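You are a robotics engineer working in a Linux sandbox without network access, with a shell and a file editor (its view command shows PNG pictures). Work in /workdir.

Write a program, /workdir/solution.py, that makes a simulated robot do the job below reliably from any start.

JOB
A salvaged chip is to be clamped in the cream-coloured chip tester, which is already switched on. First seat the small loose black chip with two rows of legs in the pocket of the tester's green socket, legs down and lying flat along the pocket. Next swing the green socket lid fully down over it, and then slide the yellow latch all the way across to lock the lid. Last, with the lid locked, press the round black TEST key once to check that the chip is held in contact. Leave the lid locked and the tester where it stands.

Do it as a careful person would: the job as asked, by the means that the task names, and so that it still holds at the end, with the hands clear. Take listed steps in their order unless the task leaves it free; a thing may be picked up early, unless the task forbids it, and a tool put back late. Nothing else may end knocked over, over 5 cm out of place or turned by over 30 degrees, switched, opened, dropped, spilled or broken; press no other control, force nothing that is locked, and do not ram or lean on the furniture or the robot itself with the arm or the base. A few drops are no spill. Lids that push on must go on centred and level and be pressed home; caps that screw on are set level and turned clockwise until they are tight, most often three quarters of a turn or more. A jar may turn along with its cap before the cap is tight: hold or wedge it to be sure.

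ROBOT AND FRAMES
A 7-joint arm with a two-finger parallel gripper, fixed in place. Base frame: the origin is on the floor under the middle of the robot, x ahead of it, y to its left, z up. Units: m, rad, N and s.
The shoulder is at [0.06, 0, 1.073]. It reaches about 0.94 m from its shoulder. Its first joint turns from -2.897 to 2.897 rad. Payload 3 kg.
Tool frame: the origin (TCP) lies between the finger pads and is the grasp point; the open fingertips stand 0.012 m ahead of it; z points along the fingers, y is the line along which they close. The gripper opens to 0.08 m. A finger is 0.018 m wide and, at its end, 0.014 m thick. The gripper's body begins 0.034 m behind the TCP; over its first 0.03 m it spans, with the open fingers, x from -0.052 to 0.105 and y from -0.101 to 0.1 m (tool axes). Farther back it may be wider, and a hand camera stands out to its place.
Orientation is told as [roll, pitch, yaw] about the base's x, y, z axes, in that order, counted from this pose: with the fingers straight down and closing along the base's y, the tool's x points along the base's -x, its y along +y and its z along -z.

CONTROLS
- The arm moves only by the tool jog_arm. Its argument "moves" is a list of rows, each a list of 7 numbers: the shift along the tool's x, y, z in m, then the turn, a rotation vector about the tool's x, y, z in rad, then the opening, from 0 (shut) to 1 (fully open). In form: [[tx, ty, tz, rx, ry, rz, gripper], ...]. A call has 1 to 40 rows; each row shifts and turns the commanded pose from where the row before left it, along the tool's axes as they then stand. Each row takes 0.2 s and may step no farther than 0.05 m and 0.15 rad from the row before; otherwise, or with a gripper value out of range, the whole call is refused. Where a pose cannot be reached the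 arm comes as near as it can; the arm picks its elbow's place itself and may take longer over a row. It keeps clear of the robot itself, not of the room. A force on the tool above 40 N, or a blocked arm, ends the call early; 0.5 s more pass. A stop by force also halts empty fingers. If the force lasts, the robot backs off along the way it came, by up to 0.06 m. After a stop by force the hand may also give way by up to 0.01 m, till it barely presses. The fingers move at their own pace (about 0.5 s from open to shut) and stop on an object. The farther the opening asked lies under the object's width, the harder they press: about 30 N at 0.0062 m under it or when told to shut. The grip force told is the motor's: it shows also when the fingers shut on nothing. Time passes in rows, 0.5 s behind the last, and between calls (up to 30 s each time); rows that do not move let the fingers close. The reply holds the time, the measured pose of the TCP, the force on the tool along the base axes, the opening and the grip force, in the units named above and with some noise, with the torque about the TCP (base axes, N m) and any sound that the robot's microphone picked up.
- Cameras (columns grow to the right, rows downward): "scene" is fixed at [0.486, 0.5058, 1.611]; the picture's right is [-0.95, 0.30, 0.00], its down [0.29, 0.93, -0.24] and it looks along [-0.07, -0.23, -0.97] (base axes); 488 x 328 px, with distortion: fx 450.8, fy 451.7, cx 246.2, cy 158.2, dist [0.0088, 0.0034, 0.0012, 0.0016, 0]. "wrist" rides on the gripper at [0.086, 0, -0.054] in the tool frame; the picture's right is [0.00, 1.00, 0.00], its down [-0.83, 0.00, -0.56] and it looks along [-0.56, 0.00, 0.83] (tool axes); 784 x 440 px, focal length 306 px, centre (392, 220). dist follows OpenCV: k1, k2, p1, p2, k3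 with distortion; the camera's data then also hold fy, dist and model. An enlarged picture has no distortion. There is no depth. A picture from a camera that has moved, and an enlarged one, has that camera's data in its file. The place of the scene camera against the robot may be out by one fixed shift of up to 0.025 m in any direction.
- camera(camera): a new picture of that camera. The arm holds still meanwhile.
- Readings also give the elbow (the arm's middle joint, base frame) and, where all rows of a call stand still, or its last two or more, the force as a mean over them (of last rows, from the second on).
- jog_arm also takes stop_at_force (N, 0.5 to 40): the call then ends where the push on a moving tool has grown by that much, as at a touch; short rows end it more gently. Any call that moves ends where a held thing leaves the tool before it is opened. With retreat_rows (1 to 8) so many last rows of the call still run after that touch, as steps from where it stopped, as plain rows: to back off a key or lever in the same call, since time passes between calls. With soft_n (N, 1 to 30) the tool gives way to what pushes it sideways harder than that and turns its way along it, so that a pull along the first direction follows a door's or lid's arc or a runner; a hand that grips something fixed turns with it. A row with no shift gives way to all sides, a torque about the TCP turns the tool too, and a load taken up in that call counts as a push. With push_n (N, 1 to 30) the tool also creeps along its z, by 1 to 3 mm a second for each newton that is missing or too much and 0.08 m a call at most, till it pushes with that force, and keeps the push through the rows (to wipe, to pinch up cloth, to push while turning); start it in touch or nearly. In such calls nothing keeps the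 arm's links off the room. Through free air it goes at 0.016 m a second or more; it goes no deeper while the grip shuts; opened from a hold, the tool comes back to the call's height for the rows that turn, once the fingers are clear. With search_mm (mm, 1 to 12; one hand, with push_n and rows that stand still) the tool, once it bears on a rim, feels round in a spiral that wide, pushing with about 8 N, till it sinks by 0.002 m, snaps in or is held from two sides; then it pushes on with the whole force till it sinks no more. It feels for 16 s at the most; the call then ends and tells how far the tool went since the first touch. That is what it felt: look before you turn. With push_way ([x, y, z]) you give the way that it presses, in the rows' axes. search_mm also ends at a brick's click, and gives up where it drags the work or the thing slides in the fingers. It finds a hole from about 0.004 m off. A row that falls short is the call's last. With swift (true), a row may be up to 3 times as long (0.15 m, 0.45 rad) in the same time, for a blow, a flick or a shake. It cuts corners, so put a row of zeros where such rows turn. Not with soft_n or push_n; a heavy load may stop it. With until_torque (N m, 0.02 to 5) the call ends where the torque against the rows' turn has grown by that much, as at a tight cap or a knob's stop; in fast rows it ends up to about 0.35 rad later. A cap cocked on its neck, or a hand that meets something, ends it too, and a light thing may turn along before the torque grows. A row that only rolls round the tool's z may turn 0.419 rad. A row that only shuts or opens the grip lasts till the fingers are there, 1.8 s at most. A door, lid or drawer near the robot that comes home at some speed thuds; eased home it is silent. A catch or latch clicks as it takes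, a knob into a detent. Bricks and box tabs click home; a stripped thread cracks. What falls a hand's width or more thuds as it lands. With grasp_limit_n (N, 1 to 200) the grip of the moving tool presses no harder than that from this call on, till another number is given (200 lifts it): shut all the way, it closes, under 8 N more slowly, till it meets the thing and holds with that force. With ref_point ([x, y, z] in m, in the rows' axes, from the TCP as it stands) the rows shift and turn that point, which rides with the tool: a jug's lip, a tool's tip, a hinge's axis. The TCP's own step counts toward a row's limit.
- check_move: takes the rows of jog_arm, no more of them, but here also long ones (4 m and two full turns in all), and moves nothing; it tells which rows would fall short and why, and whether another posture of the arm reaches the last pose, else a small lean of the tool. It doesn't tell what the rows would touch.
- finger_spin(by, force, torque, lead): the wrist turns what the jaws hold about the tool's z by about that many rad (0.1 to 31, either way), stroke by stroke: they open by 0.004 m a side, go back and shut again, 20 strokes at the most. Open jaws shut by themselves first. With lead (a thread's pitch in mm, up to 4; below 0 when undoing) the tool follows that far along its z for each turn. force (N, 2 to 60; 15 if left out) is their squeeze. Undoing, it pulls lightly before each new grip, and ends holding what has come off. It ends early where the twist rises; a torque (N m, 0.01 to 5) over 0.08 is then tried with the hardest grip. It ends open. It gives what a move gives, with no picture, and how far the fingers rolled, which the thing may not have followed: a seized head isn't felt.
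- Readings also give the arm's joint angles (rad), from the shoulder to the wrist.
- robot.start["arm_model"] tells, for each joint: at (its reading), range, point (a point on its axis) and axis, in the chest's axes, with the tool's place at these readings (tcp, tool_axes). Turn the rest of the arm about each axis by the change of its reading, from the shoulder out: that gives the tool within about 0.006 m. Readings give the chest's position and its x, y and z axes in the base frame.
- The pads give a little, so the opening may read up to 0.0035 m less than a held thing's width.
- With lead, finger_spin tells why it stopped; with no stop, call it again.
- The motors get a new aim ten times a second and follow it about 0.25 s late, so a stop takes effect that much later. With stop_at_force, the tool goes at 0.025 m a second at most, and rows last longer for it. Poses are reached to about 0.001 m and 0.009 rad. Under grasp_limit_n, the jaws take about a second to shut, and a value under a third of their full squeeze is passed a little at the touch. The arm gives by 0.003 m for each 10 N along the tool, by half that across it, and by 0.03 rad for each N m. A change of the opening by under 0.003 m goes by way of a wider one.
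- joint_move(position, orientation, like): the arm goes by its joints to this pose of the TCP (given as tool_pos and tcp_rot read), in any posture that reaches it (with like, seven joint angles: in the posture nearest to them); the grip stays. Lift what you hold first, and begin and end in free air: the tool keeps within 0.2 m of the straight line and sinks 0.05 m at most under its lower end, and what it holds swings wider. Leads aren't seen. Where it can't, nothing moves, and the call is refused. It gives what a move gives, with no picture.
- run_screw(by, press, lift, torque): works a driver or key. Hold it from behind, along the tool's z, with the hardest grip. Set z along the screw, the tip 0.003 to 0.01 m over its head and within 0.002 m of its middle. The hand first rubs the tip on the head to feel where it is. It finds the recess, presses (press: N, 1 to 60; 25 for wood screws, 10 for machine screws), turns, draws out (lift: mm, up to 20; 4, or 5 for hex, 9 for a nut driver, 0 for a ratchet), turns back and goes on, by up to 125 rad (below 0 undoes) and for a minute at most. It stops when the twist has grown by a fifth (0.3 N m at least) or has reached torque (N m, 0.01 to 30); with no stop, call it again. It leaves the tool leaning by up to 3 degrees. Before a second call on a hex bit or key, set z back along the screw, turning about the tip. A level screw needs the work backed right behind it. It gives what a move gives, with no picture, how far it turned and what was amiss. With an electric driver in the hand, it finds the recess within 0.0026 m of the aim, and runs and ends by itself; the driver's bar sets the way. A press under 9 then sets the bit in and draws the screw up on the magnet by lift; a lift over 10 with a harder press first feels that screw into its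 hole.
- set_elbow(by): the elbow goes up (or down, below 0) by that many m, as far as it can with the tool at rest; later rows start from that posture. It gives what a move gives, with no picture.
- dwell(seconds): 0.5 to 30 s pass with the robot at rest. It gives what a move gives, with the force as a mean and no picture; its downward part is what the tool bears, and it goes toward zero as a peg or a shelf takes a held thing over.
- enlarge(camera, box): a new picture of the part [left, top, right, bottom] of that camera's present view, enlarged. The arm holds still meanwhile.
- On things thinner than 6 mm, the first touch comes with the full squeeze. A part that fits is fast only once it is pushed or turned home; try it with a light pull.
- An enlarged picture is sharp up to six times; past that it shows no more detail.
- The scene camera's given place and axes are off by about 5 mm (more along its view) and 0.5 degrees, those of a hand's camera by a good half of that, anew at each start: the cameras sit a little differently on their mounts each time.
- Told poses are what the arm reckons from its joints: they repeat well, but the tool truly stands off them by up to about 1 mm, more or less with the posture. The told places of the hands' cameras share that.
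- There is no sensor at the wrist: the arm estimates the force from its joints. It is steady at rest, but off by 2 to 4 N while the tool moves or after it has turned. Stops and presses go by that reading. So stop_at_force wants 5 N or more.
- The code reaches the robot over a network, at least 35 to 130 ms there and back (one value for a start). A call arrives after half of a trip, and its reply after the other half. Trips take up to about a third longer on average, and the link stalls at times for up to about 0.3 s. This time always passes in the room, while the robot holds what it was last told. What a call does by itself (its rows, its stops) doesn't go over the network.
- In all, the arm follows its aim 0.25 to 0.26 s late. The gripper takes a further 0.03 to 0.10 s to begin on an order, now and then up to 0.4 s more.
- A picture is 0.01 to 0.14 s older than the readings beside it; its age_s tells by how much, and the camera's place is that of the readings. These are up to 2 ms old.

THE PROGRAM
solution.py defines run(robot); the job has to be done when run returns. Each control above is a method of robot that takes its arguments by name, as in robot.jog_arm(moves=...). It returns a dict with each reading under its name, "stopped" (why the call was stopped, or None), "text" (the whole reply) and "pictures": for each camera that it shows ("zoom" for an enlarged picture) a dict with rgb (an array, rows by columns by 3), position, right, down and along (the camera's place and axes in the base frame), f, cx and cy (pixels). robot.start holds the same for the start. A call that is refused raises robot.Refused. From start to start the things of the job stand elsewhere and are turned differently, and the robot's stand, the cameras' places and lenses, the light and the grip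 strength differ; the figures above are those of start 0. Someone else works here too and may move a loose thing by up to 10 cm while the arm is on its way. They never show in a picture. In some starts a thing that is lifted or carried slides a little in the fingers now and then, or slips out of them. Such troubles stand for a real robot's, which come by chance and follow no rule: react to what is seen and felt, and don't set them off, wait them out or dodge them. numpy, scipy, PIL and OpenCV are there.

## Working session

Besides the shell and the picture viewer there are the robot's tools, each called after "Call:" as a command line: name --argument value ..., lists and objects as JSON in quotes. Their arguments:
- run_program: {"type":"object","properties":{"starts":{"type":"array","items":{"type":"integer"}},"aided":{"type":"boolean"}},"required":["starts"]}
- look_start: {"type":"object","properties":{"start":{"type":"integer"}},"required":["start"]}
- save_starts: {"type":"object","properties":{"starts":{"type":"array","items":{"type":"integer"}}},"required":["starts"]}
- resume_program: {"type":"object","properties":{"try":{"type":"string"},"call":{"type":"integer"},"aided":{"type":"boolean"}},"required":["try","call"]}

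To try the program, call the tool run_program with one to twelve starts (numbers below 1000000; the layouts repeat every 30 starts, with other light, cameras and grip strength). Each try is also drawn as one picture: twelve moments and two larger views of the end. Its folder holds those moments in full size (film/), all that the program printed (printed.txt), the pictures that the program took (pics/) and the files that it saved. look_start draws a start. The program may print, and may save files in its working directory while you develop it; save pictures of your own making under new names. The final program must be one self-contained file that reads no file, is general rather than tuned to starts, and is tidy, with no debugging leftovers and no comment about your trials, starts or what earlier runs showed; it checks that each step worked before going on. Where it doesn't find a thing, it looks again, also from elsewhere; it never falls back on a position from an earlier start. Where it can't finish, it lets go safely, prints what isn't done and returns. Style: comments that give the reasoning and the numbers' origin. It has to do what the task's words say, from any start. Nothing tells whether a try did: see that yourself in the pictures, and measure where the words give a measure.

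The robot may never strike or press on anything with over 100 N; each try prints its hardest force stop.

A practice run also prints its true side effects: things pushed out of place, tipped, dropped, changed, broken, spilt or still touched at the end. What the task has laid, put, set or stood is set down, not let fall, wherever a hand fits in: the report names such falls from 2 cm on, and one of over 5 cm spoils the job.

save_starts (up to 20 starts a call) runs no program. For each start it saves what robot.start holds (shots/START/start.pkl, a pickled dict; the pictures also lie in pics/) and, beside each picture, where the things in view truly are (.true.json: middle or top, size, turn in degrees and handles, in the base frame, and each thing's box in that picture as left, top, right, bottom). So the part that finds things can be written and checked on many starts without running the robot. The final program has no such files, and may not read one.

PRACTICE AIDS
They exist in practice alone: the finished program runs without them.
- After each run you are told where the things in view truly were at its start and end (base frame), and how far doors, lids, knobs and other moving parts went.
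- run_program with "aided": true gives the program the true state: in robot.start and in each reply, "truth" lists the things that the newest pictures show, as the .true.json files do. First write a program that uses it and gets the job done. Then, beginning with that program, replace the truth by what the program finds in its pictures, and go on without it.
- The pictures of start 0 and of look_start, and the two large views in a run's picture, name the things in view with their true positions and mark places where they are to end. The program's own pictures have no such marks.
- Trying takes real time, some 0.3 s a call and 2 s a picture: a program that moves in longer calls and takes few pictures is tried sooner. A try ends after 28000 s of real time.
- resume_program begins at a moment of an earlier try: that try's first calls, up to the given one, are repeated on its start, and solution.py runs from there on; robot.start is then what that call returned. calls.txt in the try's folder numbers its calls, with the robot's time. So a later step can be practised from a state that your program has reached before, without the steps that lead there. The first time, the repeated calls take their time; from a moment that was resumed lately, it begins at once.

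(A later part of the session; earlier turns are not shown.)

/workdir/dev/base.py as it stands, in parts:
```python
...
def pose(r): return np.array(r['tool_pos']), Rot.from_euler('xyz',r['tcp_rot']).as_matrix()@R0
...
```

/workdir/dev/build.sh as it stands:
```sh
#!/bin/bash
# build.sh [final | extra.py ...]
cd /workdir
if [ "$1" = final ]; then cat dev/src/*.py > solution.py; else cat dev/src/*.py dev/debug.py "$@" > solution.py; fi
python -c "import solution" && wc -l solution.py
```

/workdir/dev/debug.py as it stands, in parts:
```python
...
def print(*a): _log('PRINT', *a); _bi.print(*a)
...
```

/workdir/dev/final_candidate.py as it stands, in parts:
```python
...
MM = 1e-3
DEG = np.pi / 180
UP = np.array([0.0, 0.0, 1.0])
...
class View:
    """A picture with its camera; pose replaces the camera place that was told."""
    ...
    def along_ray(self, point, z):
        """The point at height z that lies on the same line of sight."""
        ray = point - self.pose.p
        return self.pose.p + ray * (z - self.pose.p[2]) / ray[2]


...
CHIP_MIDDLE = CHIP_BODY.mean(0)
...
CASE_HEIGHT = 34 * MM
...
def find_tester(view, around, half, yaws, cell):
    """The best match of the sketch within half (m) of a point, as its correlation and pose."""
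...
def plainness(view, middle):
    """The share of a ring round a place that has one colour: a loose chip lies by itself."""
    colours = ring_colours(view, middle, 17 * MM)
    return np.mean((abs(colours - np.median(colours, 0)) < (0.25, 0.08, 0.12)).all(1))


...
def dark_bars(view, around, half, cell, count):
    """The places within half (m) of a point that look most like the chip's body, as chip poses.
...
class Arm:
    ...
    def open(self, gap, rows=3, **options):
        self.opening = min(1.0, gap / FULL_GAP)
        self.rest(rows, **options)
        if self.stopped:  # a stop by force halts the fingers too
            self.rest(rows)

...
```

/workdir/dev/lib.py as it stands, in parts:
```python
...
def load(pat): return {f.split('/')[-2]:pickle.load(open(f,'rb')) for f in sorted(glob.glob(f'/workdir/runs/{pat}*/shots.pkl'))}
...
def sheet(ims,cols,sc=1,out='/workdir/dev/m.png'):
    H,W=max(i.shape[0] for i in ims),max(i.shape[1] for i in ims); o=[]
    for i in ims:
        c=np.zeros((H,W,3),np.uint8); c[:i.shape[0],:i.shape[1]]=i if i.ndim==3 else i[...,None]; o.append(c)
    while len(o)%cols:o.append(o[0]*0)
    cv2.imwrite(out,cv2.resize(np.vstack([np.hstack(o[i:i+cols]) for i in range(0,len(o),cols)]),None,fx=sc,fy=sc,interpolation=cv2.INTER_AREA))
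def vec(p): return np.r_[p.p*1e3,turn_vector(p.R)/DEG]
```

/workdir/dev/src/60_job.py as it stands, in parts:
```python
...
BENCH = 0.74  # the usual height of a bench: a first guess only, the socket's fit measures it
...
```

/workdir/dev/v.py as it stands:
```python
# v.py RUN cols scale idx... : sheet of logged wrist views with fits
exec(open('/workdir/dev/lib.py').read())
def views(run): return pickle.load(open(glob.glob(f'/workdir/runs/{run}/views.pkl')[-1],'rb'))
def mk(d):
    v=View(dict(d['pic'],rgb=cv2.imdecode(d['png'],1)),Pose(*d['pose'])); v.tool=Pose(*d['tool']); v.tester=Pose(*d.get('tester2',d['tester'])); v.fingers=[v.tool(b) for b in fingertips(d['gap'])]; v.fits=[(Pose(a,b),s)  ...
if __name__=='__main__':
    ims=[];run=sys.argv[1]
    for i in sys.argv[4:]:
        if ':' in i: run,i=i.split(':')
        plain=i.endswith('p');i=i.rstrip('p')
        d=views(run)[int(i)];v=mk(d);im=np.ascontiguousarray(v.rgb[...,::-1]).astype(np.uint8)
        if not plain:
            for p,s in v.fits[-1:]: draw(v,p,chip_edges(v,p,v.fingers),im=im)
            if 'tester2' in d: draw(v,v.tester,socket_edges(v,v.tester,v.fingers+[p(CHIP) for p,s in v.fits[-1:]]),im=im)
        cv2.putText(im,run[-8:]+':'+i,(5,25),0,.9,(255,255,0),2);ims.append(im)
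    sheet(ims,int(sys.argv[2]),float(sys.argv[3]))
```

Call:
run_program --starts '[210,211,212,213,214,215,216,217,218,219]'

```text
start 210: the program ran to its end; ended at 124 s after 91 calls; force stops 0; side effects: none; picture: runs/030_start210/film.png
truly, at the start (base frame, m): logic chip middle [0.505, 0.471, 0.743], turned -68.0 degrees; test socket top [0.645, 0.4, 0.774], turned -90.0 degrees; test socket lid middle [0.667, 0.4, 0.806], turned to 100.0 degrees (shut 0.0, open 100.0); test socket latch middle [0.626, 0.433, 0.785], slid to 0.0 (shut 0.007, open 0.0); test key middle [0.588, 0.365, 0.776], slid to -0.0 (shut 0.0, open 0.002)
truly, at the end (base frame, m): test socket top [0.645, 0.399, 0.774], turned -90.0 degrees; test socket lid middle [0.638, 0.399, 0.783], turned to -0.0 degrees (shut 0.0, open 100.0); test socket latch middle [0.626, 0.425, 0.785], slid to 0.007 (shut 0.007, open 0.0); test key middle [0.588, 0.364, 0.776], slid to -0.0 (shut 0.0, open 0.002); supply trimmer middle [0.646, 0.355, 0.777], turned to 120.0 degrees (shut 0.0, open 240.0); chip tester switch middle [0.585, 0.424, 0.779], slid to 0.01 (shut 0.0, open 0.01); chip tester middle [0.64, 0.399, 0.763], turned -90.0 degrees; hot plate dial middle [0.907, 0.3, 0.771], turned to 0.0 degrees (shut 0.0, open 180.0); small blue board middle [0.924, 0.465, 0.742], turned -84.0 degrees; spare circuit board middle [0.79, 0.695, 0.761], turned -90.0 degrees; dusty filter middle [0.978, 0.57, 0.848], turned -90.0 degrees; fume fan switch middle [0.955, 0.54, 0.759], slid to 0.0 (shut 0.0, open 0.01); hot plate middle [0.98, 0.34, 0.781], turned -90.0 degrees; perfboard middle [0.924, 0.6, 0.741], turned -90.0 degrees; fume fan middle [1.0, 0.57, 0.821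], turned -90.0 degrees; green pump nozzle middle [0.779, 0.782, 0.75], turned -3.0 degrees
truly, parts that move: test socket lid turns from 0 (shut) to 100 (open) degrees: 100 at the start, -0 to 100 on the way, -0 at the end; test socket latch slides from 7 (shut) to 0 (open) mm: 0 at the start, 0 to 7 on the way, 7 at the end; test key slides from 0 (shut) to 2 (open) mm: -0 at the start, -0 to -0 on the way, -0 at the end; chip tester switch slides from 0 (shut) to 10 (open) mm: 10 at the start, 10 to 10 on the way, 10 at the end; hot plate dial turns from 0 (shut) to 180 (open) degrees: 0 at the start, 0 to 0 on the way, 0 at the end; supply trimmer turns from 0 (shut) to 240 (open) degrees: 120 at the start, 120 to 120 on the way, 120 at the end; fume fan switch slides from 0 (shut) to 10 (open) mm: 0 at the start, 0 to 0 on the way, 0 at the end
Done: find the tester.
Done: seat the chip.
Done: shut the lid.
Done: lock the latch.
Done: check the contact with TEST.

start 211: the program ran to its end; ended at 432 s after 288 calls; force stops 0; side effects: none; picture: runs/030_start211/film.png
truly, at the start (base frame, m): logic chip middle [0.512, 0.269, 0.743], turned 172.0 degrees; test socket top [0.545, 0.35, 0.774], turned -90.0 degrees; test socket lid middle [0.567, 0.35, 0.806], turned to 100.0 degrees (shut 0.0, open 100.0); test socket latch middle [0.526, 0.383, 0.785], slid to 0.0 (shut 0.007, open 0.0); test key middle [0.488, 0.315, 0.776], slid to -0.0 (shut 0.0, open 0.002); chip tester switch middle [0.485, 0.375, 0.779], slid to 0.01 (shut 0.0, open 0.01)
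truly, at the end (base frame, m): logic chip middle [0.512, 0.269, 0.743], turned 172.0 degrees; test socket top [0.545, 0.35, 0.774], turned -90.0 degrees; test socket lid middle [0.567, 0.35, 0.806], turned to 100.0 degrees (shut 0.0, open 100.0); test socket latch middle [0.526, 0.383, 0.785], slid to 0.0 (shut 0.007, open 0.0); test key middle [0.488, 0.315, 0.776], slid to -0.0 (shut 0.0, open 0.002); spare circuit board middle [0.69, 0.645, 0.761], turned -90.0 degrees; chip tester middle [0.54, 0.35, 0.763], turned -90.0 degrees; green pump nozzle middle [0.679, 0.732, 0.75], turned -3.0 degrees; supply trimmer middle [0.546, 0.306, 0.777], turned to 120.0 degrees (shut 0.0, open 240.0); solder dispenser middle [0.611, 0.795, 0.746], turned -90.0 degrees; yellow pocket screwdriver middle [0.647, 0.784, 0.746], turned 2.0 degrees; green desoldering pump middle [0.684, 0.822, 0.75], turned -3.0 degrees; green pump release button middle [0.685, 0.836, 0.761], slid to -0.0 (shut 0.0, open 0.002); perfboard middle [0.824, 0.55, 0.741], turned -90.0 degrees; dusty filter middle [0.878, 0.52, 0.848], turned -90.0 degrees; red soldering iron middle [0.83, 0.728, 0.801], turned 0.0 degrees
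truly, parts that move: test socket lid turns from 0 (shut) to 100 (open) degrees: 100 at the start, 100 to 100 on the way, 100 at the end; test socket latch slides from 7 (shut) to 0 (open) mm: 0 at the start, 0 to 0 on the way, 0 at the end; test key slides from 0 (shut) to 2 (open) mm: -0 at the start, -0 to -0 on the way, -0 at the end; chip tester switch slides from 0 (shut) to 10 (open) mm: 10 at the start, 10 to 10 on the way, 10 at the end; supply trimmer turns from 0 (shut) to 240 (open) degrees: 120 at the start, 120 to 120 on the way, 120 at the end; hot plate dial turns from 0 (shut) to 180 (open) degrees: 0 at the start, 0 to 0 on the way, 0 at the end; fume fan switch slides from 0 (shut) to 10 (open) mm: 0 at the start, 0 to 0 on the way, 0 at the end; multimeter dial turns from 0 (shut) to 120 (open) degrees: 0 at the start, 0 to 0 on the way, 0 at the end
Done: find the tester.
Once more: the chip no longer lies where it did.
Once more: the chip no longer lies where it did.
Once more: the chip no longer lies where it did.
Once more: the chip no longer lies where it did.
Once more: the chip no longer lies where it did.
Stopped: the hand cannot get at the chip. Not done: seat the chip, shut the lid, lock the latch, check the contact with TEST.

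start 212: the program ran to its end; ended at 199 s after 137 calls; force stops 0; side effects: none; picture: runs/030_start212/film.png
truly, at the start (base frame, m): logic chip middle [0.779, 0.474, 0.743], turned 146.0 degrees; test socket top [0.645, 0.4, 0.774], turned -90.0 degrees; test socket lid middle [0.667, 0.4, 0.806], turned to 100.0 degrees (shut 0.0, open 100.0); test socket latch middle [0.626, 0.433, 0.785], slid to 0.0 (shut 0.007, open 0.0); test key middle [0.588, 0.365, 0.776], slid to -0.0 (shut 0.0, open 0.002); black test lead middle [0.795, 0.067, 0.747]; red test lead middle [0.794, -0.018, 0.747]; used perfboard middle [0.74, -0.15, 0.741], turned -90.0 degrees; supply trimmer middle [0.646, 0.356, 0.777], turned to 120.0 degrees (shut 0.0, open 240.0)
truly, at the end (base frame, m): test socket top [0.645, 0.4, 0.774], turned -90.0 degrees; test socket lid middle [0.638, 0.4, 0.783], turned to -0.0 degrees (shut 0.0, open 100.0); test socket latch middle [0.626, 0.426, 0.785], slid to 0.007 (shut 0.007, open 0.0); test key middle [0.588, 0.365, 0.776], slid to -0.0 (shut 0.0, open 0.002); supply trimmer middle [0.646, 0.356, 0.777], turned to 120.0 degrees (shut 0.0, open 240.0); chip tester switch middle [0.585, 0.425, 0.779], slid to 0.01 (shut 0.0, open 0.01); chip tester middle [0.64, 0.4, 0.763], turned -90.0 degrees; hot plate dial middle [0.907, 0.3, 0.771], turned to 0.0 degrees (shut 0.0, open 180.0); small blue board middle [0.924, 0.465, 0.742], turned -84.0 degrees; spare circuit board middle [0.79, 0.695, 0.761], turned -90.0 degrees; dusty filter middle [0.978, 0.57, 0.848], turned -90.0 degrees; fume fan switch middle [0.955, 0.54, 0.759], slid to 0.0 (shut 0.0, open 0.01); hot plate middle [0.98, 0.34, 0.781], turned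 -90.0 degrees; perfboard middle [0.924, 0.6, 0.741], turned -90.0 degrees; fume fan middle [1.0, 0.57, 0.821], turned -90.0 degrees; green pump nozzle middle [0.779, 0.782, 0.75], turned -3.0 degrees
truly, parts that move: test socket lid turns from 0 (shut) to 100 (open) degrees: 100 at the start, -0 to 100 on the way, -0 at the end; test socket latch slides from 7 (shut) to 0 (open) mm: 0 at the start, 0 to 7 on the way, 7 at the end; test key slides from 0 (shut) to 2 (open) mm: -0 at the start, -0 to -0 on the way, -0 at the end; supply trimmer turns from 0 (shut) to 240 (open) degrees: 120 at the start, 120 to 120 on the way, 120 at the end; chip tester switch slides from 0 (shut) to 10 (open) mm: 10 at the start, 10 to 10 on the way, 10 at the end; hot plate dial turns from 0 (shut) to 180 (open) degrees: 0 at the start, 0 to 0 on the way, 0 at the end; fume fan switch slides from 0 (shut) to 10 (open) mm: 0 at the start, 0 to 0 on the way, 0 at the end
Done: find the tester.
Done: seat the chip.
Done: shut the lid.
Done: lock the latch.
Done: check the contact with TEST.

start 213: the program ran to its end; ended at 178 s after 120 calls; force stops 0; side effects: none; picture: runs/030_start213/film.png
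truly, at the start (base frame, m): logic chip middle [0.51, 0.486, 0.743], turned 163.0 degrees; test socket top [0.595, 0.4, 0.774], turned -90.0 degrees; test socket lid middle [0.617, 0.4, 0.806], turned to 100.0 degrees (shut 0.0, open 100.0); test socket latch middle [0.576, 0.433, 0.785], slid to 0.0 (shut 0.007, open 0.0); test key middle [0.538, 0.365, 0.776], slid to -0.0 (shut 0.0, open 0.002); chip tester switch middle [0.535, 0.425, 0.779], slid to 0.01 (shut 0.0, open 0.01); supply trimmer middle [0.596, 0.356, 0.777], turned to 120.0 degrees (shut 0.0, open 240.0); chip tester middle [0.59, 0.4, 0.763], turned -90.0 degrees
truly, at the end (base frame, m): test socket top [0.595, 0.399, 0.774], turned -90.0 degrees; test socket lid middle [0.588, 0.399, 0.783], turned to -0.0 degrees (shut 0.0, open 100.0); test socket latch middle [0.576, 0.425, 0.785], slid to 0.007 (shut 0.007, open 0.0); test key middle [0.538, 0.364, 0.776], slid to -0.0 (shut 0.0, open 0.002); supply trimmer middle [0.596, 0.355, 0.777], turned to 120.0 degrees (shut 0.0, open 240.0); chip tester switch middle [0.535, 0.424, 0.779], slid to 0.01 (shut 0.0, open 0.01); chip tester middle [0.59, 0.399, 0.763], turned -90.0 degrees; hot plate dial middle [0.857, 0.3, 0.771], turned to 0.0 degrees (shut 0.0, open 180.0); small blue board middle [0.874, 0.465, 0.742], turned -84.0 degrees; spare circuit board middle [0.74, 0.695, 0.761], turned -90.0 degrees; dusty filter middle [0.928, 0.57, 0.848], turned -90.0 degrees; fume fan switch middle [0.905, 0.54, 0.759], slid to 0.0 (shut 0.0, open 0.01); perfboard middle [0.874, 0.6, 0.741], turned -90.0 degrees; hot plate middle [0.93, 0.34, 0.781], turned -90.0 degrees; fume fan middle [0.95, 0.57, 0.821], turned -90.0 degrees; green pump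 nozzle middle [0.729, 0.782, 0.75], turned -3.0 degrees
truly, parts that move: test socket lid turns from 0 (shut) to 100 (open) degrees: 100 at the start, -0 to 100 on the way, -0 at the end; test socket latch slides from 7 (shut) to 0 (open) mm: 0 at the start, 0 to 7 on the way, 7 at the end; test key slides from 0 (shut) to 2 (open) mm: -0 at the start, -0 to -0 on the way, -0 at the end; chip tester switch slides from 0 (shut) to 10 (open) mm: 10 at the start, 10 to 10 on the way, 10 at the end; supply trimmer turns from 0 (shut) to 240 (open) degrees: 120 at the start, 120 to 120 on the way, 120 at the end; hot plate dial turns from 0 (shut) to 180 (open) degrees: 0 at the start, 0 to 0 on the way, 0 at the end; fume fan switch slides from 0 (shut) to 10 (open) mm: 0 at the start, 0 to 0 on the way, 0 at the end
Done: find the tester.
Done: seat the chip.
Done: shut the lid.
Done: lock the latch.
Done: check the contact with TEST.

start 214: the program ran to its end; ended at 158 s after 112 calls; force stops 0; side effects: none; picture: runs/030_start214/film.png
truly, at the start (base frame, m): logic chip middle [0.16, 0.779, 0.743], turned -52.0 degrees; test socket top [0.35, 0.595, 0.774], turned 0.0 degrees; test socket lid middle [0.35, 0.617, 0.806], turned to 100.0 degrees (shut 0.0, open 100.0); test socket latch middle [0.317, 0.576, 0.785], slid to 0.0 (shut 0.007, open 0.0); test key middle [0.385, 0.538, 0.776], slid to -0.0 (shut 0.0, open 0.002); chip tester switch middle [0.325, 0.535, 0.779], slid to 0.01 (shut 0.0, open 0.01); solder dispenser middle [-0.095, 0.661, 0.746], turned 0.0 degrees; spare circuit board middle [0.055, 0.74, 0.761], turned 0.0 degrees; chip tester middle [0.35, 0.59, 0.763], turned 0.0 degrees; yellow pocket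 screwdriver middle [-0.084, 0.697, 0.746], turned 92.0 degrees
truly, at the end (base frame, m): test socket top [0.351, 0.595, 0.774], turned 0.0 degrees; test socket lid middle [0.351, 0.588, 0.783], turned to -0.0 degrees (shut 0.0, open 100.0); test socket latch middle [0.325, 0.576, 0.785], slid to 0.007 (shut 0.007, open 0.0); test key middle [0.386, 0.538, 0.776], slid to -0.0 (shut 0.0, open 0.002); supply trimmer middle [0.395, 0.596, 0.777], turned to 120.0 degrees (shut 0.0, open 240.0); chip tester switch middle [0.326, 0.535, 0.779], slid to 0.01 (shut 0.0, open 0.01); chip tester middle [0.351, 0.59, 0.763], turned 0.0 degrees; hot plate dial middle [0.45, 0.856, 0.771], turned to 0.0 degrees (shut 0.0, open 180.0); small blue board middle [0.285, 0.874, 0.742], turned 6.0 degrees; spare circuit board middle [0.055, 0.74, 0.761], turned 0.0 degrees; dusty filter middle [0.18, 0.928, 0.848], turned 0.0 degrees; fume fan switch middle [0.21, 0.905, 0.759], slid to 0.0 (shut 0.0, open 0.01); perfboard middle [0.15, 0.874, 0.741], turned 0.0 degrees; hot plate middle [0.41, 0.93, 0.781], turned 0.0 degrees; fume fan middle [0.18, 0.95, 0.821], turned 0.0 degrees; green pump nozzle middle [-0.032, 0.729, 0.75], turned 87.0 degrees
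truly, parts that move: test socket lid turns from 0 (shut) to 100 (open) degrees: 100 at the start, -0 to 100 on the way, -0 at the end; test socket latch slides from 7 (shut) to 0 (open) mm: 0 at the start, 0 to 7 on the way, 7 at the end; test key slides from 0 (shut) to 2 (open) mm: -0 at the start, -0 to -0 on the way, -0 at the end; chip tester switch slides from 0 (shut) to 10 (open) mm: 10 at the start, 10 to 10 on the way, 10 at the end; supply trimmer turns from 0 (shut) to 240 (open) degrees: 120 at the start, 120 to 120 on the way, 120 at the end; hot plate dial turns from 0 (shut) to 180 (open) degrees: 0 at the start, 0 to 0 on the way, 0 at the end; fume fan switch slides from 0 (shut) to 10 (open) mm: 0 at the start, 0 to 0 on the way, 0 at the end
Done: find the tester.
Done: seat the chip.
Done: shut the lid.
Done: lock the latch.
Done: check the contact with TEST.

start 215: the program ran to its end; ended at 315 s after 217 calls; force stops 0; side effects: none; picture: runs/030_start215/film.png
truly, at the start (base frame, m): logic chip middle [0.697, 0.38, 0.743], turned -158.0 degrees; test socket top [0.595, 0.35, 0.774], turned -90.0 degrees; test socket lid middle [0.617, 0.35, 0.806], turned to 100.0 degrees (shut 0.0, open 100.0); test socket latch middle [0.576, 0.383, 0.785], slid to 0.0 (shut 0.007, open 0.0); test key middle [0.538, 0.315, 0.776], slid to -0.0 (shut 0.0, open 0.002); chip tester switch middle [0.535, 0.375, 0.779], slid to 0.01 (shut 0.0, open 0.01); chip tester middle [0.59, 0.35, 0.763], turned -90.0 degrees
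truly, at the end (base frame, m): test socket top [0.595, 0.349, 0.774], turned -90.0 degrees; test socket lid middle [0.587, 0.349, 0.783], turned to -0.0 degrees (shut 0.0, open 100.0); test socket latch middle [0.576, 0.375, 0.785], slid to 0.007 (shut 0.007, open 0.0); test key middle [0.538, 0.314, 0.776], slid to -0.0 (shut 0.0, open 0.002); supply trimmer middle [0.596, 0.305, 0.777], turned to 120.0 degrees (shut 0.0, open 240.0); chip tester switch middle [0.535, 0.374, 0.779], slid to 0.01 (shut 0.0, open 0.01); chip tester middle [0.59, 0.349, 0.763], turned -90.0 degrees; hot plate dial middle [0.857, 0.25, 0.771], turned to 0.0 degrees (shut 0.0, open 180.0); small blue board middle [0.874, 0.415, 0.742], turned -84.0 degrees; spare circuit board middle [0.74, 0.645, 0.761], turned -90.0 degrees; dusty filter middle [0.928, 0.52, 0.848], turned -90.0 degrees; fume fan switch middle [0.905, 0.49, 0.759], slid to 0.0 (shut 0.0, open 0.01); perfboard middle [0.874, 0.55, 0.741], turned -90.0 degrees; hot plate middle [0.93, 0.29, 0.781], turned -90.0 degrees; fume fan middle [0.95, 0.52, 0.821], turned -90.0 degrees; green pump nozzle middle [0.729, 0.732, 0.75], turned -3.0 degrees
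truly, parts that move: test socket lid turns from 0 (shut) to 100 (open) degrees: 100 at the start, -0 to 100 on the way, -0 at the end; test socket latch slides from 7 (shut) to 0 (open) mm: 0 at the start, 0 to 7 on the way, 7 at the end; test key slides from 0 (shut) to 2 (open) mm: -0 at the start, -0 to -0 on the way, -0 at the end; chip tester switch slides from 0 (shut) to 10 (open) mm: 10 at the start, 10 to 10 on the way, 10 at the end; hot plate dial turns from 0 (shut) to 180 (open) degrees: 0 at the start, 0 to 0 on the way, 0 at the end; fume fan switch slides from 0 (shut) to 10 (open) mm: 0 at the start, 0 to 0 on the way, 0 at the end; supply trimmer turns from 0 (shut) to 240 (open) degrees: 120 at the start, 120 to 120 on the way, 120 at the end
Done: find the tester.
Once more: the chip no longer lies where it did.
Done: seat the chip.
Done: shut the lid.
Done: lock the latch.
Done: check the contact with TEST.

start 216: the program ran to its end; ended at 141 s after 93 calls; force stops 0; side effects: none; picture: runs/030_start216/film.png
truly, at the start (base frame, m): logic chip middle [0.468, 0.409, 0.743], turned 110.0 degrees; test socket top [0.595, 0.3, 0.774], turned -90.0 degrees; test socket lid middle [0.617, 0.3, 0.806], turned to 100.0 degrees (shut 0.0, open 100.0); test socket latch middle [0.576, 0.333, 0.785], slid to 0.0 (shut 0.007, open 0.0); test key middle [0.538, 0.265, 0.776], slid to -0.0 (shut 0.0, open 0.002); chip tester switch middle [0.535, 0.325, 0.779], slid to 0.01 (shut 0.0, open 0.01); chip tester middle [0.59, 0.3, 0.763], turned -90.0 degrees; supply trimmer middle [0.596, 0.256, 0.777], turned to 120.0 degrees (shut 0.0, open 240.0)
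truly, at the end (base frame, m): test socket top [0.595, 0.299, 0.774], turned -90.0 degrees; test socket lid middle [0.588, 0.299, 0.783], turned to -0.0 degrees (shut 0.0, open 100.0); test socket latch middle [0.576, 0.325, 0.785], slid to 0.007 (shut 0.007, open 0.0); test key middle [0.538, 0.264, 0.776], slid to -0.0 (shut 0.0, open 0.002); supply trimmer middle [0.596, 0.255, 0.777], turned to 120.0 degrees (shut 0.0, open 240.0); chip tester switch middle [0.535, 0.324, 0.779], slid to 0.01 (shut 0.0, open 0.01); chip tester middle [0.59, 0.299, 0.763], turned -90.0 degrees; hot plate dial middle [0.856, 0.2, 0.771], turned to 0.0 degrees (shut 0.0, open 180.0); small blue board middle [0.874, 0.365, 0.742], turned -84.0 degrees; spare circuit board middle [0.74, 0.595, 0.761], turned -90.0 degrees; dusty filter middle [0.928, 0.47, 0.848], turned -90.0 degrees; fume fan switch middle [0.905, 0.44, 0.759], slid to 0.0 (shut 0.0, open 0.01); perfboard middle [0.874, 0.5, 0.741], turned -90.0 degrees; hot plate middle [0.93, 0.24, 0.781], turned -90.0 degrees; fume fan middle [0.95, 0.47, 0.821], turned -90.0 degrees; green pump nozzle middle [0.729, 0.682, 0.75], turned -3.0 degrees
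truly, parts that move: test socket lid turns from 0 (shut) to 100 (open) degrees: 100 at the start, -0 to 100 on the way, -0 at the end; test socket latch slides from 7 (shut) to 0 (open) mm: 0 at the start, 0 to 7 on the way, 7 at the end; test key slides from 0 (shut) to 2 (open) mm: -0 at the start, -0 to -0 on the way, -0 at the end; chip tester switch slides from 0 (shut) to 10 (open) mm: 10 at the start, 10 to 10 on the way, 10 at the end; supply trimmer turns from 0 (shut) to 240 (open) degrees: 120 at the start, 120 to 120 on the way, 120 at the end; hot plate dial turns from 0 (shut) to 180 (open) degrees: 0 at the start, 0 to 0 on the way, 0 at the end; fume fan switch slides from 0 (shut) to 10 (open) mm: 0 at the start, 0 to 0 on the way, 0 at the end
Done: find the tester.
Done: seat the chip.
Done: shut the lid.
Done: lock the latch.
Done: check the contact with TEST.

start 217: the program ran to its end; ended at 131 s after 88 calls; force stops 0; side effects: none; picture: runs/030_start217/film.png
truly, at the start (base frame, m): logic chip middle [0.638, 0.481, 0.743], turned 126.0 degrees; test socket top [0.545, 0.35, 0.774], turned -90.0 degrees; test socket lid middle [0.567, 0.35, 0.806], turned to 100.0 degrees (shut 0.0, open 100.0); test socket latch middle [0.526, 0.383, 0.785], slid to 0.0 (shut 0.007, open 0.0); test key middle [0.488, 0.315, 0.776], slid to -0.0 (shut 0.0, open 0.002); used perfboard middle [0.64, -0.2, 0.741], turned -90.0 degrees; red test lead middle [0.694, -0.068, 0.747]; black test lead middle [0.695, 0.018, 0.747]; 1 amp fuse middle [0.73, -0.19, 0.747], turned -90.0 degrees
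truly, at the end (base frame, m): test socket top [0.545, 0.35, 0.774], turned -90.0 degrees; test socket lid middle [0.537, 0.35, 0.783], turned to -0.0 degrees (shut 0.0, open 100.0); test socket latch middle [0.526, 0.376, 0.785], slid to 0.007 (shut 0.007, open 0.0); test key middle [0.488, 0.315, 0.776], slid to -0.0 (shut 0.0, open 0.002); supply trimmer middle [0.546, 0.306, 0.777], turned to 120.0 degrees (shut 0.0, open 240.0); chip tester switch middle [0.485, 0.375, 0.779], slid to 0.01 (shut 0.0, open 0.01); chip tester middle [0.54, 0.35, 0.763], turned -90.0 degrees; hot plate dial middle [0.806, 0.25, 0.771], turned to 0.0 degrees (shut 0.0, open 180.0); spare circuit board middle [0.69, 0.645, 0.761], turned -90.0 degrees; dusty filter middle [0.878, 0.52, 0.848], turned -90.0 degrees; fume fan switch middle [0.855, 0.49, 0.759], slid to 0.0 (shut 0.0, open 0.01); hot plate middle [0.88, 0.29, 0.781], turned -90.0 degrees; perfboard middle [0.824, 0.55, 0.741], turned -90.0 degrees; fume fan middle [0.9, 0.52, 0.821], turned -90.0 degrees; green pump nozzle middle [0.679, 0.732, 0.75], turned -3.0 degrees; hot plate cord middle [0.961, 0.402, 0.75]
truly, parts that move: test socket lid turns from 0 (shut) to 100 (open) degrees: 100 at the start, -0 to 100 on the way, -0 at the end; test socket latch slides from 7 (shut) to 0 (open) mm: 0 at the start, 0 to 7 on the way, 7 at the end; test key slides from 0 (shut) to 2 (open) mm: -0 at the start, -0 to -0 on the way, -0 at the end; supply trimmer turns from 0 (shut) to 240 (open) degrees: 120 at the start, 120 to 120 on the way, 120 at the end; chip tester switch slides from 0 (shut) to 10 (open) mm: 10 at the start, 10 to 10 on the way, 10 at the end; hot plate dial turns from 0 (shut) to 180 (open) degrees: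 0 at the start, 0 to 0 on the way, 0 at the end; fume fan switch slides from 0 (shut) to 10 (open) mm: 0 at the start, 0 to 0 on the way, 0 at the end
Done: find the tester.
Done: seat the chip.
Done: shut the lid.
Done: lock the latch.
Done: check the contact with TEST.

start 218: the program ran to its end; ended at 235 s after 149 calls; force stops 0; side effects: none; picture: runs/030_start218/film.png
truly, at the start (base frame, m): logic chip middle [0.532, 0.675, 0.743], turned 103.0 degrees; test socket top [0.595, 0.35, 0.774], turned -90.0 degrees; test socket lid middle [0.617, 0.35, 0.806], turned to 100.0 degrees (shut 0.0, open 100.0); test socket latch middle [0.576, 0.383, 0.785], slid to 0.0 (shut 0.007, open 0.0); test key middle [0.538, 0.315, 0.776], slid to -0.0 (shut 0.0, open 0.002); chip tester switch middle [0.535, 0.375, 0.779], slid to 0.01 (shut 0.0, open 0.01)
truly, at the end (base frame, m): test socket top [0.595, 0.35, 0.774], turned -90.0 degrees; test socket lid middle [0.587, 0.35, 0.783], turned to -0.0 degrees (shut 0.0, open 100.0); test socket latch middle [0.576, 0.376, 0.785], slid to 0.007 (shut 0.007, open 0.0); test key middle [0.538, 0.315, 0.776], slid to -0.0 (shut 0.0, open 0.002); supply trimmer middle [0.596, 0.306, 0.777], turned to 120.0 degrees (shut 0.0, open 240.0); chip tester switch middle [0.535, 0.375, 0.779], slid to 0.01 (shut 0.0, open 0.01); chip tester middle [0.59, 0.35, 0.763], turned -90.0 degrees; hot plate dial middle [0.856, 0.25, 0.771], turned to 0.0 degrees (shut 0.0, open 180.0); small blue board middle [0.874, 0.415, 0.742], turned -84.0 degrees; spare circuit board middle [0.74, 0.645, 0.761], turned -90.0 degrees; dusty filter middle [0.928, 0.52, 0.848], turned -90.0 degrees; fume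 fan switch middle [0.905, 0.49, 0.759], slid to 0.0 (shut 0.0, open 0.01); hot plate middle [0.93, 0.29, 0.781], turned -90.0 degrees; perfboard middle [0.874, 0.55, 0.741], turned -90.0 degrees; fume fan middle [0.95, 0.52, 0.821], turned -90.0 degrees; green pump nozzle middle [0.729, 0.732, 0.75], turned -3.0 degrees
truly, parts that move: test socket lid turns from 0 (shut) to 100 (open) degrees: 100 at the start, -0 to 100 on the way, -0 at the end; test socket latch slides from 7 (shut) to 0 (open) mm: 0 at the start, 0 to 7 on the way, 7 at the end; test key slides from 0 (shut) to 2 (open) mm: -0 at the start, -0 to -0 on the way, -0 at the end; chip tester switch slides from 0 (shut) to 10 (open) mm: 10 at the start, 10 to 10 on the way, 10 at the end; hot plate dial turns from 0 (shut) to 180 (open) degrees: 0 at the start, 0 to 0 on the way, 0 at the end; fume fan switch slides from 0 (shut) to 10 (open) mm: 0 at the start, 0 to 0 on the way, 0 at the end; supply trimmer turns from 0 (shut) to 240 (open) degrees: 120 at the start, 120 to 120 on the way, 120 at the end; green pump release button slides from 0 (shut) to 2 (open) mm: -0 at the start, -0 to -0 on the way, -0 at the end
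Done: find the tester.
Once more: the chip has slipped out of the fingers.
Done: seat the chip.
Done: shut the lid.
Done: lock the latch.
Done: check the contact with TEST.

start 219: the program ran to its end; ended at 197 s after 137 calls; force stops 0; side effects: none; picture: runs/030_start219/film.png
truly, at the start (base frame, m): logic chip middle [0.535, 0.467, 0.743], turned -55.0 degrees; test socket top [0.545, 0.35, 0.774], turned -90.0 degrees; test socket lid middle [0.567, 0.35, 0.806], turned to 100.0 degrees (shut 0.0, open 100.0); test socket latch middle [0.526, 0.383, 0.785], slid to 0.0 (shut 0.007, open 0.0); test key middle [0.488, 0.315, 0.776], slid to -0.0 (shut 0.0, open 0.002); chip tester switch middle [0.485, 0.375, 0.779], slid to 0.01 (shut 0.0, open 0.01); chip tester middle [0.54, 0.35, 0.763], turned -90.0 degrees; supply trimmer middle [0.546, 0.306, 0.777], turned to 120.0 degrees (shut 0.0, open 240.0)
truly, at the end (base frame, m): test socket top [0.545, 0.349, 0.774], turned -90.0 degrees; test socket lid middle [0.538, 0.349, 0.783], turned to -0.0 degrees (shut 0.0, open 100.0); test socket latch middle [0.526, 0.375, 0.785], slid to 0.007 (shut 0.007, open 0.0); test key middle [0.488, 0.314, 0.776], slid to -0.0 (shut 0.0, open 0.002); supply trimmer middle [0.546, 0.305, 0.777], turned to 120.0 degrees (shut 0.0, open 240.0); chip tester switch middle [0.485, 0.374, 0.779], slid to 0.01 (shut 0.0, open 0.01); chip tester middle [0.54, 0.349, 0.763], turned -90.0 degrees; hot plate dial middle [0.807, 0.25, 0.771], turned to 0.0 degrees (shut 0.0, open 180.0); small blue board middle [0.824, 0.415, 0.742], turned -84.0 degrees; spare circuit board middle [0.69, 0.645, 0.761], turned -90.0 degrees; dusty filter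 middle [0.878, 0.52, 0.848], turned -90.0 degrees; fume fan switch middle [0.855, 0.49, 0.759], slid to 0.0 (shut 0.0, open 0.01); hot plate middle [0.88, 0.29, 0.781], turned -90.0 degrees; perfboard middle [0.824, 0.55, 0.741], turned -90.0 degrees; fume fan middle [0.9, 0.52, 0.821], turned -90.0 degrees; green pump nozzle middle [0.679, 0.732, 0.75], turned -3.0 degrees
truly, parts that move: test socket lid turns from 0 (shut) to 100 (open) degrees: 100 at the start, -0 to 100 on the way, -0 at the end; test socket latch slides from 7 (shut) to 0 (open) mm: 0 at the start, 0 to 7 on the way, 7 at the end; test key slides from 0 (shut) to 2 (open) mm: -0 at the start, -0 to -0 on the way, -0 at the end; chip tester switch slides from 0 (shut) to 10 (open) mm: 10 at the start, 10 to 10 on the way, 10 at the end; supply trimmer turns from 0 (shut) to 240 (open) degrees: 120 at the start, 120 to 120 on the way, 120 at the end; hot plate dial turns from 0 (shut) to 180 (open) degrees: 0 at the start, 0 to 0 on the way, 0 at the end; fume fan switch slides from 0 (shut) to 10 (open) mm: 0 at the start, 0 to 0 on the way, 0 at the end
Done: find the tester.
Once more: the chip no longer lies where it did.
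Done: seat the chip.
Done: shut the lid.
Done: lock the latch.
Done: check the contact with TEST.
```

View /workdir/runs/030_start211/film.png

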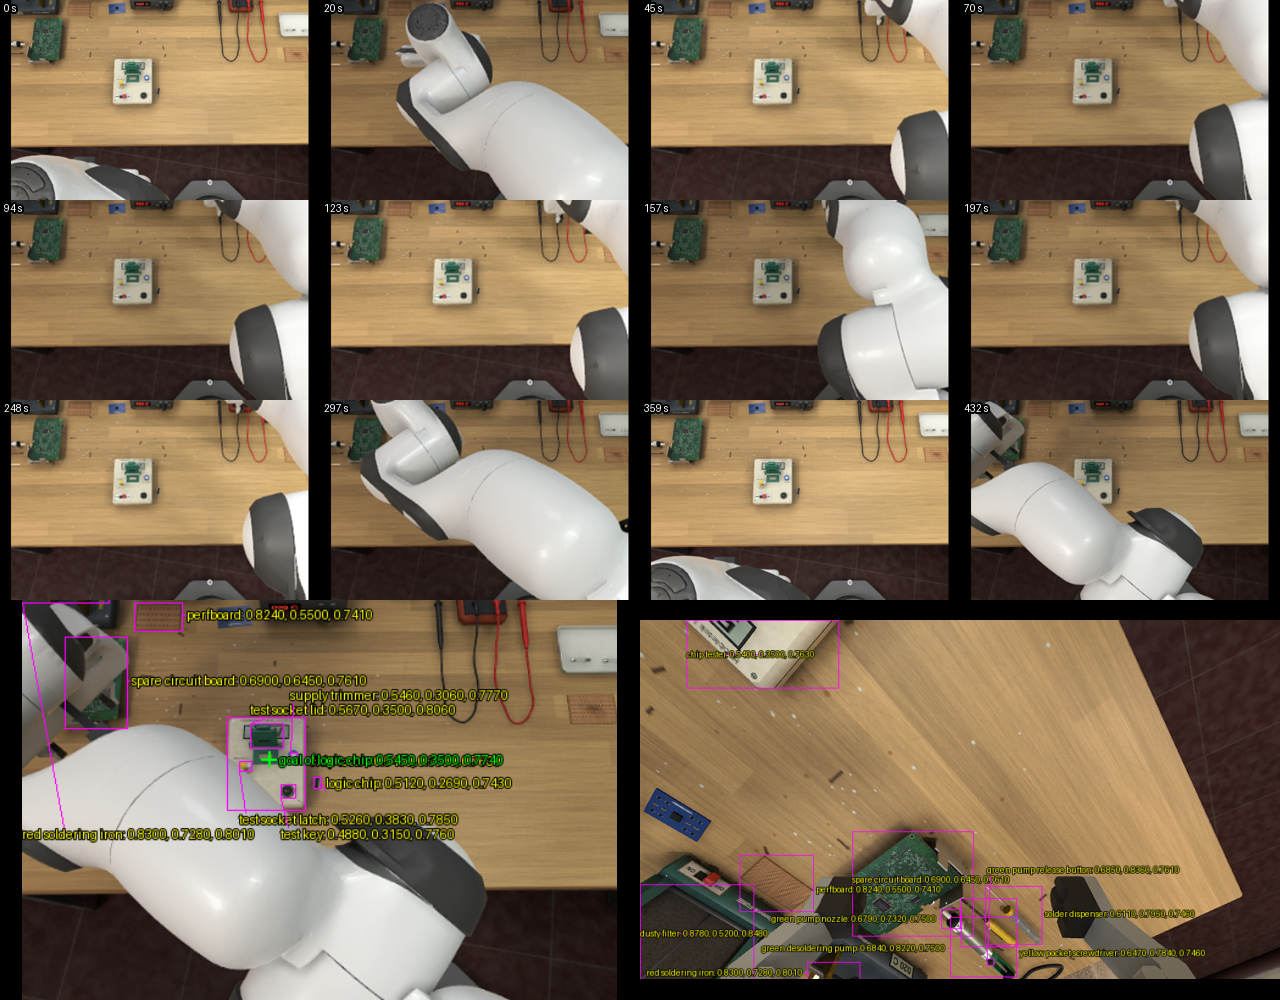

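```bash
cd /workdir
ls runs/030_start211/pics | head -60; cat runs/030_start211/calls.txt | head -40 | cut -c1-150; dev/build.sh
```

```text
000_scene.json
000_scene.png
000_wrist.json
000_wrist.png
002_scene.json
002_scene.png
003_zoom.json
003_zoom.png
004_zoom.json
004_zoom.png
006_zoom.json
006_zoom.png
010_zoom.json
010_zoom.png
011_zoom.json
011_zoom.png
013_wrist.json
013_wrist.png
016_zoom.json
016_zoom.png
024_wrist.json
024_wrist.png
026_zoom.json
026_zoom.png
029_zoom.json
029_zoom.png
031_zoom.json
031_zoom.png
033_zoom.json
033_zoom.png
036_zoom.json
036_zoom.png
038_zoom.json
038_zoom.png
041_zoom.json
041_zoom.png
043_zoom.json
043_zoom.png
046_zoom.json
046_zoom.png
054_zoom.json
054_zoom.png
061_wrist.json
061_wrist.png
064_zoom.json
064_zoom.png
066_zoom.json
066_zoom.png
069_zoom.json
069_zoom.png
071_zoom.json
071_zoom.png
073_zoom.json
073_zoom.png
076_zoom.json
076_zoom.png
078_zoom.json
078_zoom.png
081_zoom.json
081_zoom.png
1 0.8 s jog_arm
2 0.9 s camera
3 5.4 s enlarge
4 7.3 s enlarge
5 7.8 s enlarge
6 12.2 s jog_arm
7 13.4 s jog_arm
8 13.5 s enlarge
9 13.6 s enlarge
10 14.8 s jog_arm
11 14.9 s camera
12 16.8 s jog_arm
13 17.8 s jog_arm
14 17.9 s enlarge
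15 19.9 s jog_arm
16 22.5 s jog_arm
17 23.3 s jog_arm
18 24.5 s jog_arm
19 25.4 s jog_arm
20 25.5 s camera
21 28.1 s jog_arm
22 28.1 s enlarge
23 30.9 s jog_arm
24 31.0 s enlarge
25 33.9 s jog_arm
26 34.0 s enlarge
27 35.5 s jog_arm
28 35.5 s enlarge
29 38.5 s jog_arm
30 38.6 s enlarge
31 41.7 s jog_arm
32 41.8 s enlarge
33 44.6 s jog_arm
34 44.7 s enlarge
35 47.6 s jog_arm
36 47.7 s enlarge
37 50.4 s jog_arm
38 50.5 s enlarge
39 55.8 s jog_arm
40 57.2 s jog_arm
1488 solution.py
```

```bash
cd /workdir && ls dev; cat runs/030_start211/pics/002_scene.json | head -c 900; echo; ls shots | tr '\n' ' '
```

```text
base.py
build.sh
cal2.py
cal3.py
cal4.py
cal5.py
cal_pad.py
debug.py
ed.py
final_candidate.py
grips.py
ins.py
lg.sh
lib.py
m.png
m2.png
mkx.py
mm.py
mont.py
old.py
sc0.png
sc1.png
sc2.png
second.py
sm.py
src
src_r020
src_r021
summ.py
summ.txt
t1.py
t10.py
t11.py
t12.py
t13.py
t14.py
t15.py
t16.py
t17.py
t18.py
t19.py
t2.py
t3.py
t4.py
t5.py
t6.py
t7.py
t8.py
t9.py
v.py
wr0.png
wr1.png
wr2.png
x1.py
x2.py
x3.py
x_drop.py
x_gen.py
{"position": [0.2552, 0.2593, 1.6005], "right": [-0.0133, -0.9999, 0.0], "down": [-0.9597, 0.0127, -0.2806], "along": [0.2806, -0.0037, -0.9598], "f": 450.8, "cx": 246.2, "cy": 158.2, "fy": 451.7, "dist": [0.0088, 0.0034, 0.0012, 0.0016, 0], "model": "radial", "age_s": 0.044}
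```

```bash
cd /workdir && cat dev/lib.py; grep -l "dark_bars" dev/t*.py; cat dev/t19.py | head -50; ls shots/0 shots/0/pics; cat shots/0/pics/*scene.true.json | head -c 700
```

```text
import glob,pickle,json,sys,time
for _f in sorted(glob.glob('/workdir/dev/src/*.py')): exec(compile(open(_f).read(),_f,'exec'))
np.set_printoptions(precision=2,suppress=True,linewidth=170)
def load(pat): return {f.split('/')[-2]:pickle.load(open(f,'rb')) for f in sorted(glob.glob(f'/workdir/runs/{pat}*/shots.pkl'))}
def draw(view,pose,edges,reach=.3e-3,im=None):
    im=np.ascontiguousarray(view.rgb[...,::-1]).astype(np.uint8) if im is None else im
    px,n,w=find_edges(view,pose,edges,reach)
    for a,b,c in zip(view.project(pose(edges.points)),px,w):
        ok=c>.3 and np.linalg.norm(a-b)<.2e-3*view.pixels_per_m(pose.p)
        cv2.circle(im,tuple(int(round(x*16)) for x in a),20,(0,255,0) if ok else (0,0,255),-1,cv2.LINE_AA,4)
    return im
def sheet(ims,cols,sc=1,out='/workdir/dev/m.png'):
    H,W=max(i.shape[0] for i in ims),max(i.shape[1] for i in ims); o=[]
    for i in ims:
        c=np.zeros((H,W,3),np.uint8); c[:i.shape[0],:i.shape[1]]=i if i.ndim==3 else i[...,None]; o.append(c)
    while len(o)%cols:o.append(o[0]*0)
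    cv2.imwrite(out,cv2.resize(np.vstack([np.hstack(o[i:i+cols]) for i in range(0,len(o),cols)]),None,fx=sc,fy=sc,interpolation=cv2.INTER_AREA))
def vec(p): return np.r_[p.p*1e3,turn_vector(p.R)/DEG]
dev/t12.py
dev/t13.py
dev/t17.py
dev/t19.py
dev/t2.py
dev/t3.py
dev/t9.py
exec(open('/workdir/dev/v.py').read().split("if __name__")[0])
def far(v):
    p=v.fits[0][0].p
    g=[b@Pose.level(t*DEG,(0,0,0)) for b in dark_bars(v,np.r_[p[:2],v.tester.p[2]+(-.034 if p[2]<.76 else .003)],.012,.0005,1) for t in (0,-8,8,-16,16,-24,24)]
    return fit_loose_chip(v,g,v.fingers)
def again(v,c): return fit_loose_chip(v,[c.shifted(s) for s in mm((0,0,0),(-1.5,0,0),(1.5,0,0),(0,-1.5,0),(0,1.5,0),(0,0,-2.5))],v.fingers)
for name,run,ids in (('back','028_start21',(23,24,25)),('back','028_start24',(15,16,17)),('back','022_start31',(21,22,23)),('side','022_start31',(25,26,27)),('side','022_start31',(29,30,31)),('side in pocket','021_start29',(10,11,12)),('45 pocket','020_start29',(19,20,21)),('34 pocket','020_start11',(11,12,13))):
    V=views(run);t=time.time();v=mk(V[ids[0]]);c,s=far(v);o=[(round(c.slant/DEG),round(s,2))]
    c=c.shifted(v.along_ray(c(CHIP_MIDDLE),v.tester.p[2]+(-.034 if c.p[2]<.76 else .003)+CHIP_MIDDLE[2])-c(CHIP_MIDDLE))
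    for i in ids[1:]: c,s=again(mk(V[i]),c);o.append((round(c.slant/DEG),round(s,2)))
    print(name,o,round(time.time()-t,1))
shots/0:
pics
start.pkl

shots/0/pics:
000_scene.json
000_scene.png
000_scene.true.json
000_wrist.json
000_wrist.png
000_wrist.true.json
{"time_s": 0.0, "things": [{"name": "logic chip", "centre": [0.505, 0.471, 0.743], "size": [0.019, 0.008, 0.006], "yaw": -68.0, "tilt": 0, "foot_top_z": [0.74, 0.746], "box": [219, 250, 229, 261]}, {"name": "test socket", "top": [0.645, 0.4, 0.774], "size": [0.021, 0.009], "yaw": -90.0}, {"name": "test socket lid", "centre": [0.667, 0.4, 0.806], "handles": [[0.676, 0.4, 0.827]], "moves": "turns", "axis": [0.0, 1.0, 0.0], "pivot": [0.662, 0.4, 0.782], "now": 100.0, "shut_open": [0.0, 100.0], "box": [112, 232, 133, 258]}, {"name": "test socket latch", "centre": [0.626, 0.433, 0.785], "handles": [[0.626, 0.434, 0.789]], "moves": "slides", "axis": [0.0, -1.0, 0.0], "now": 0.0, "shut_open": [0.00
```

```bash
cd /workdir && cat > dev/t20.py <<'E'
exec(open('/workdir/dev/lib.py').read())
def pic(f):
    d=json.load(open(f+'.json'));d['rgb']=cv2.imread(f+'.png')[...,::-1];return View(d)
if __name__=='__main__':
    P='/workdir/runs/030_start211/pics/'
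    s=pic(P+'002_scene')
    m,t=find_tester(s,s.along_ray(s.pose(UP),BENCH+CASE_HEIGHT),.6,np.arange(0,360,7.5)*DEG,4*MM);print(m,vec(t))
    for b in dark_bars(s,np.r_[t.p[:2],.74],.5,1.5*MM,14): print(vec(b),plainness(s,b(CHIP_MIDDLE)))
    sheet([cv2.imread(P+n+'.png') for n in ('002_scene','003_zoom','004_zoom','006_zoom','013_wrist','024_wrist')],3,.7)
E
python dev/t20.py
```

```text
0.8461208 [556.82 344.1  774.    -0.    -0.   -90.  ]
[657.32 494.1  740.     0.     0.     0.  ] 1.0
[505.82 384.6  740.     0.     0.    60.  ] 0.9222222222222223
[652.82  -5.4  740.     0.     0.     0.  ] 0.9111111111111111
[625.82  18.6  740.     0.     0.    90.  ] 0.9111111111111111
[663.32 731.1  740.     0.     0.   112.5 ] 0.9666666666666667
[238.82 605.1  740.     0.     0.     0.  ] 0.9333333333333333
[676.82 246.6  740.     0.     0.     0.  ] 1.0
[700.82  45.6  740.     0.     0.    22.5 ] 0.9333333333333333
[219.32 632.1  740.     0.     0.    90.  ] 0.9333333333333333
[700.82 323.1  740.     0.     0.   142.5 ] 1.0
[741.32 335.1  740.     0.     0.     0.  ] 1.0
[718.82 557.1  740.     0.     0.    90.  ] 0.9777777777777777
[765.32 -14.4  740.     0.     0.     7.5 ] 0.9222222222222223
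[648.32 240.6  740.     0.     0.   150.  ] 1.0
```

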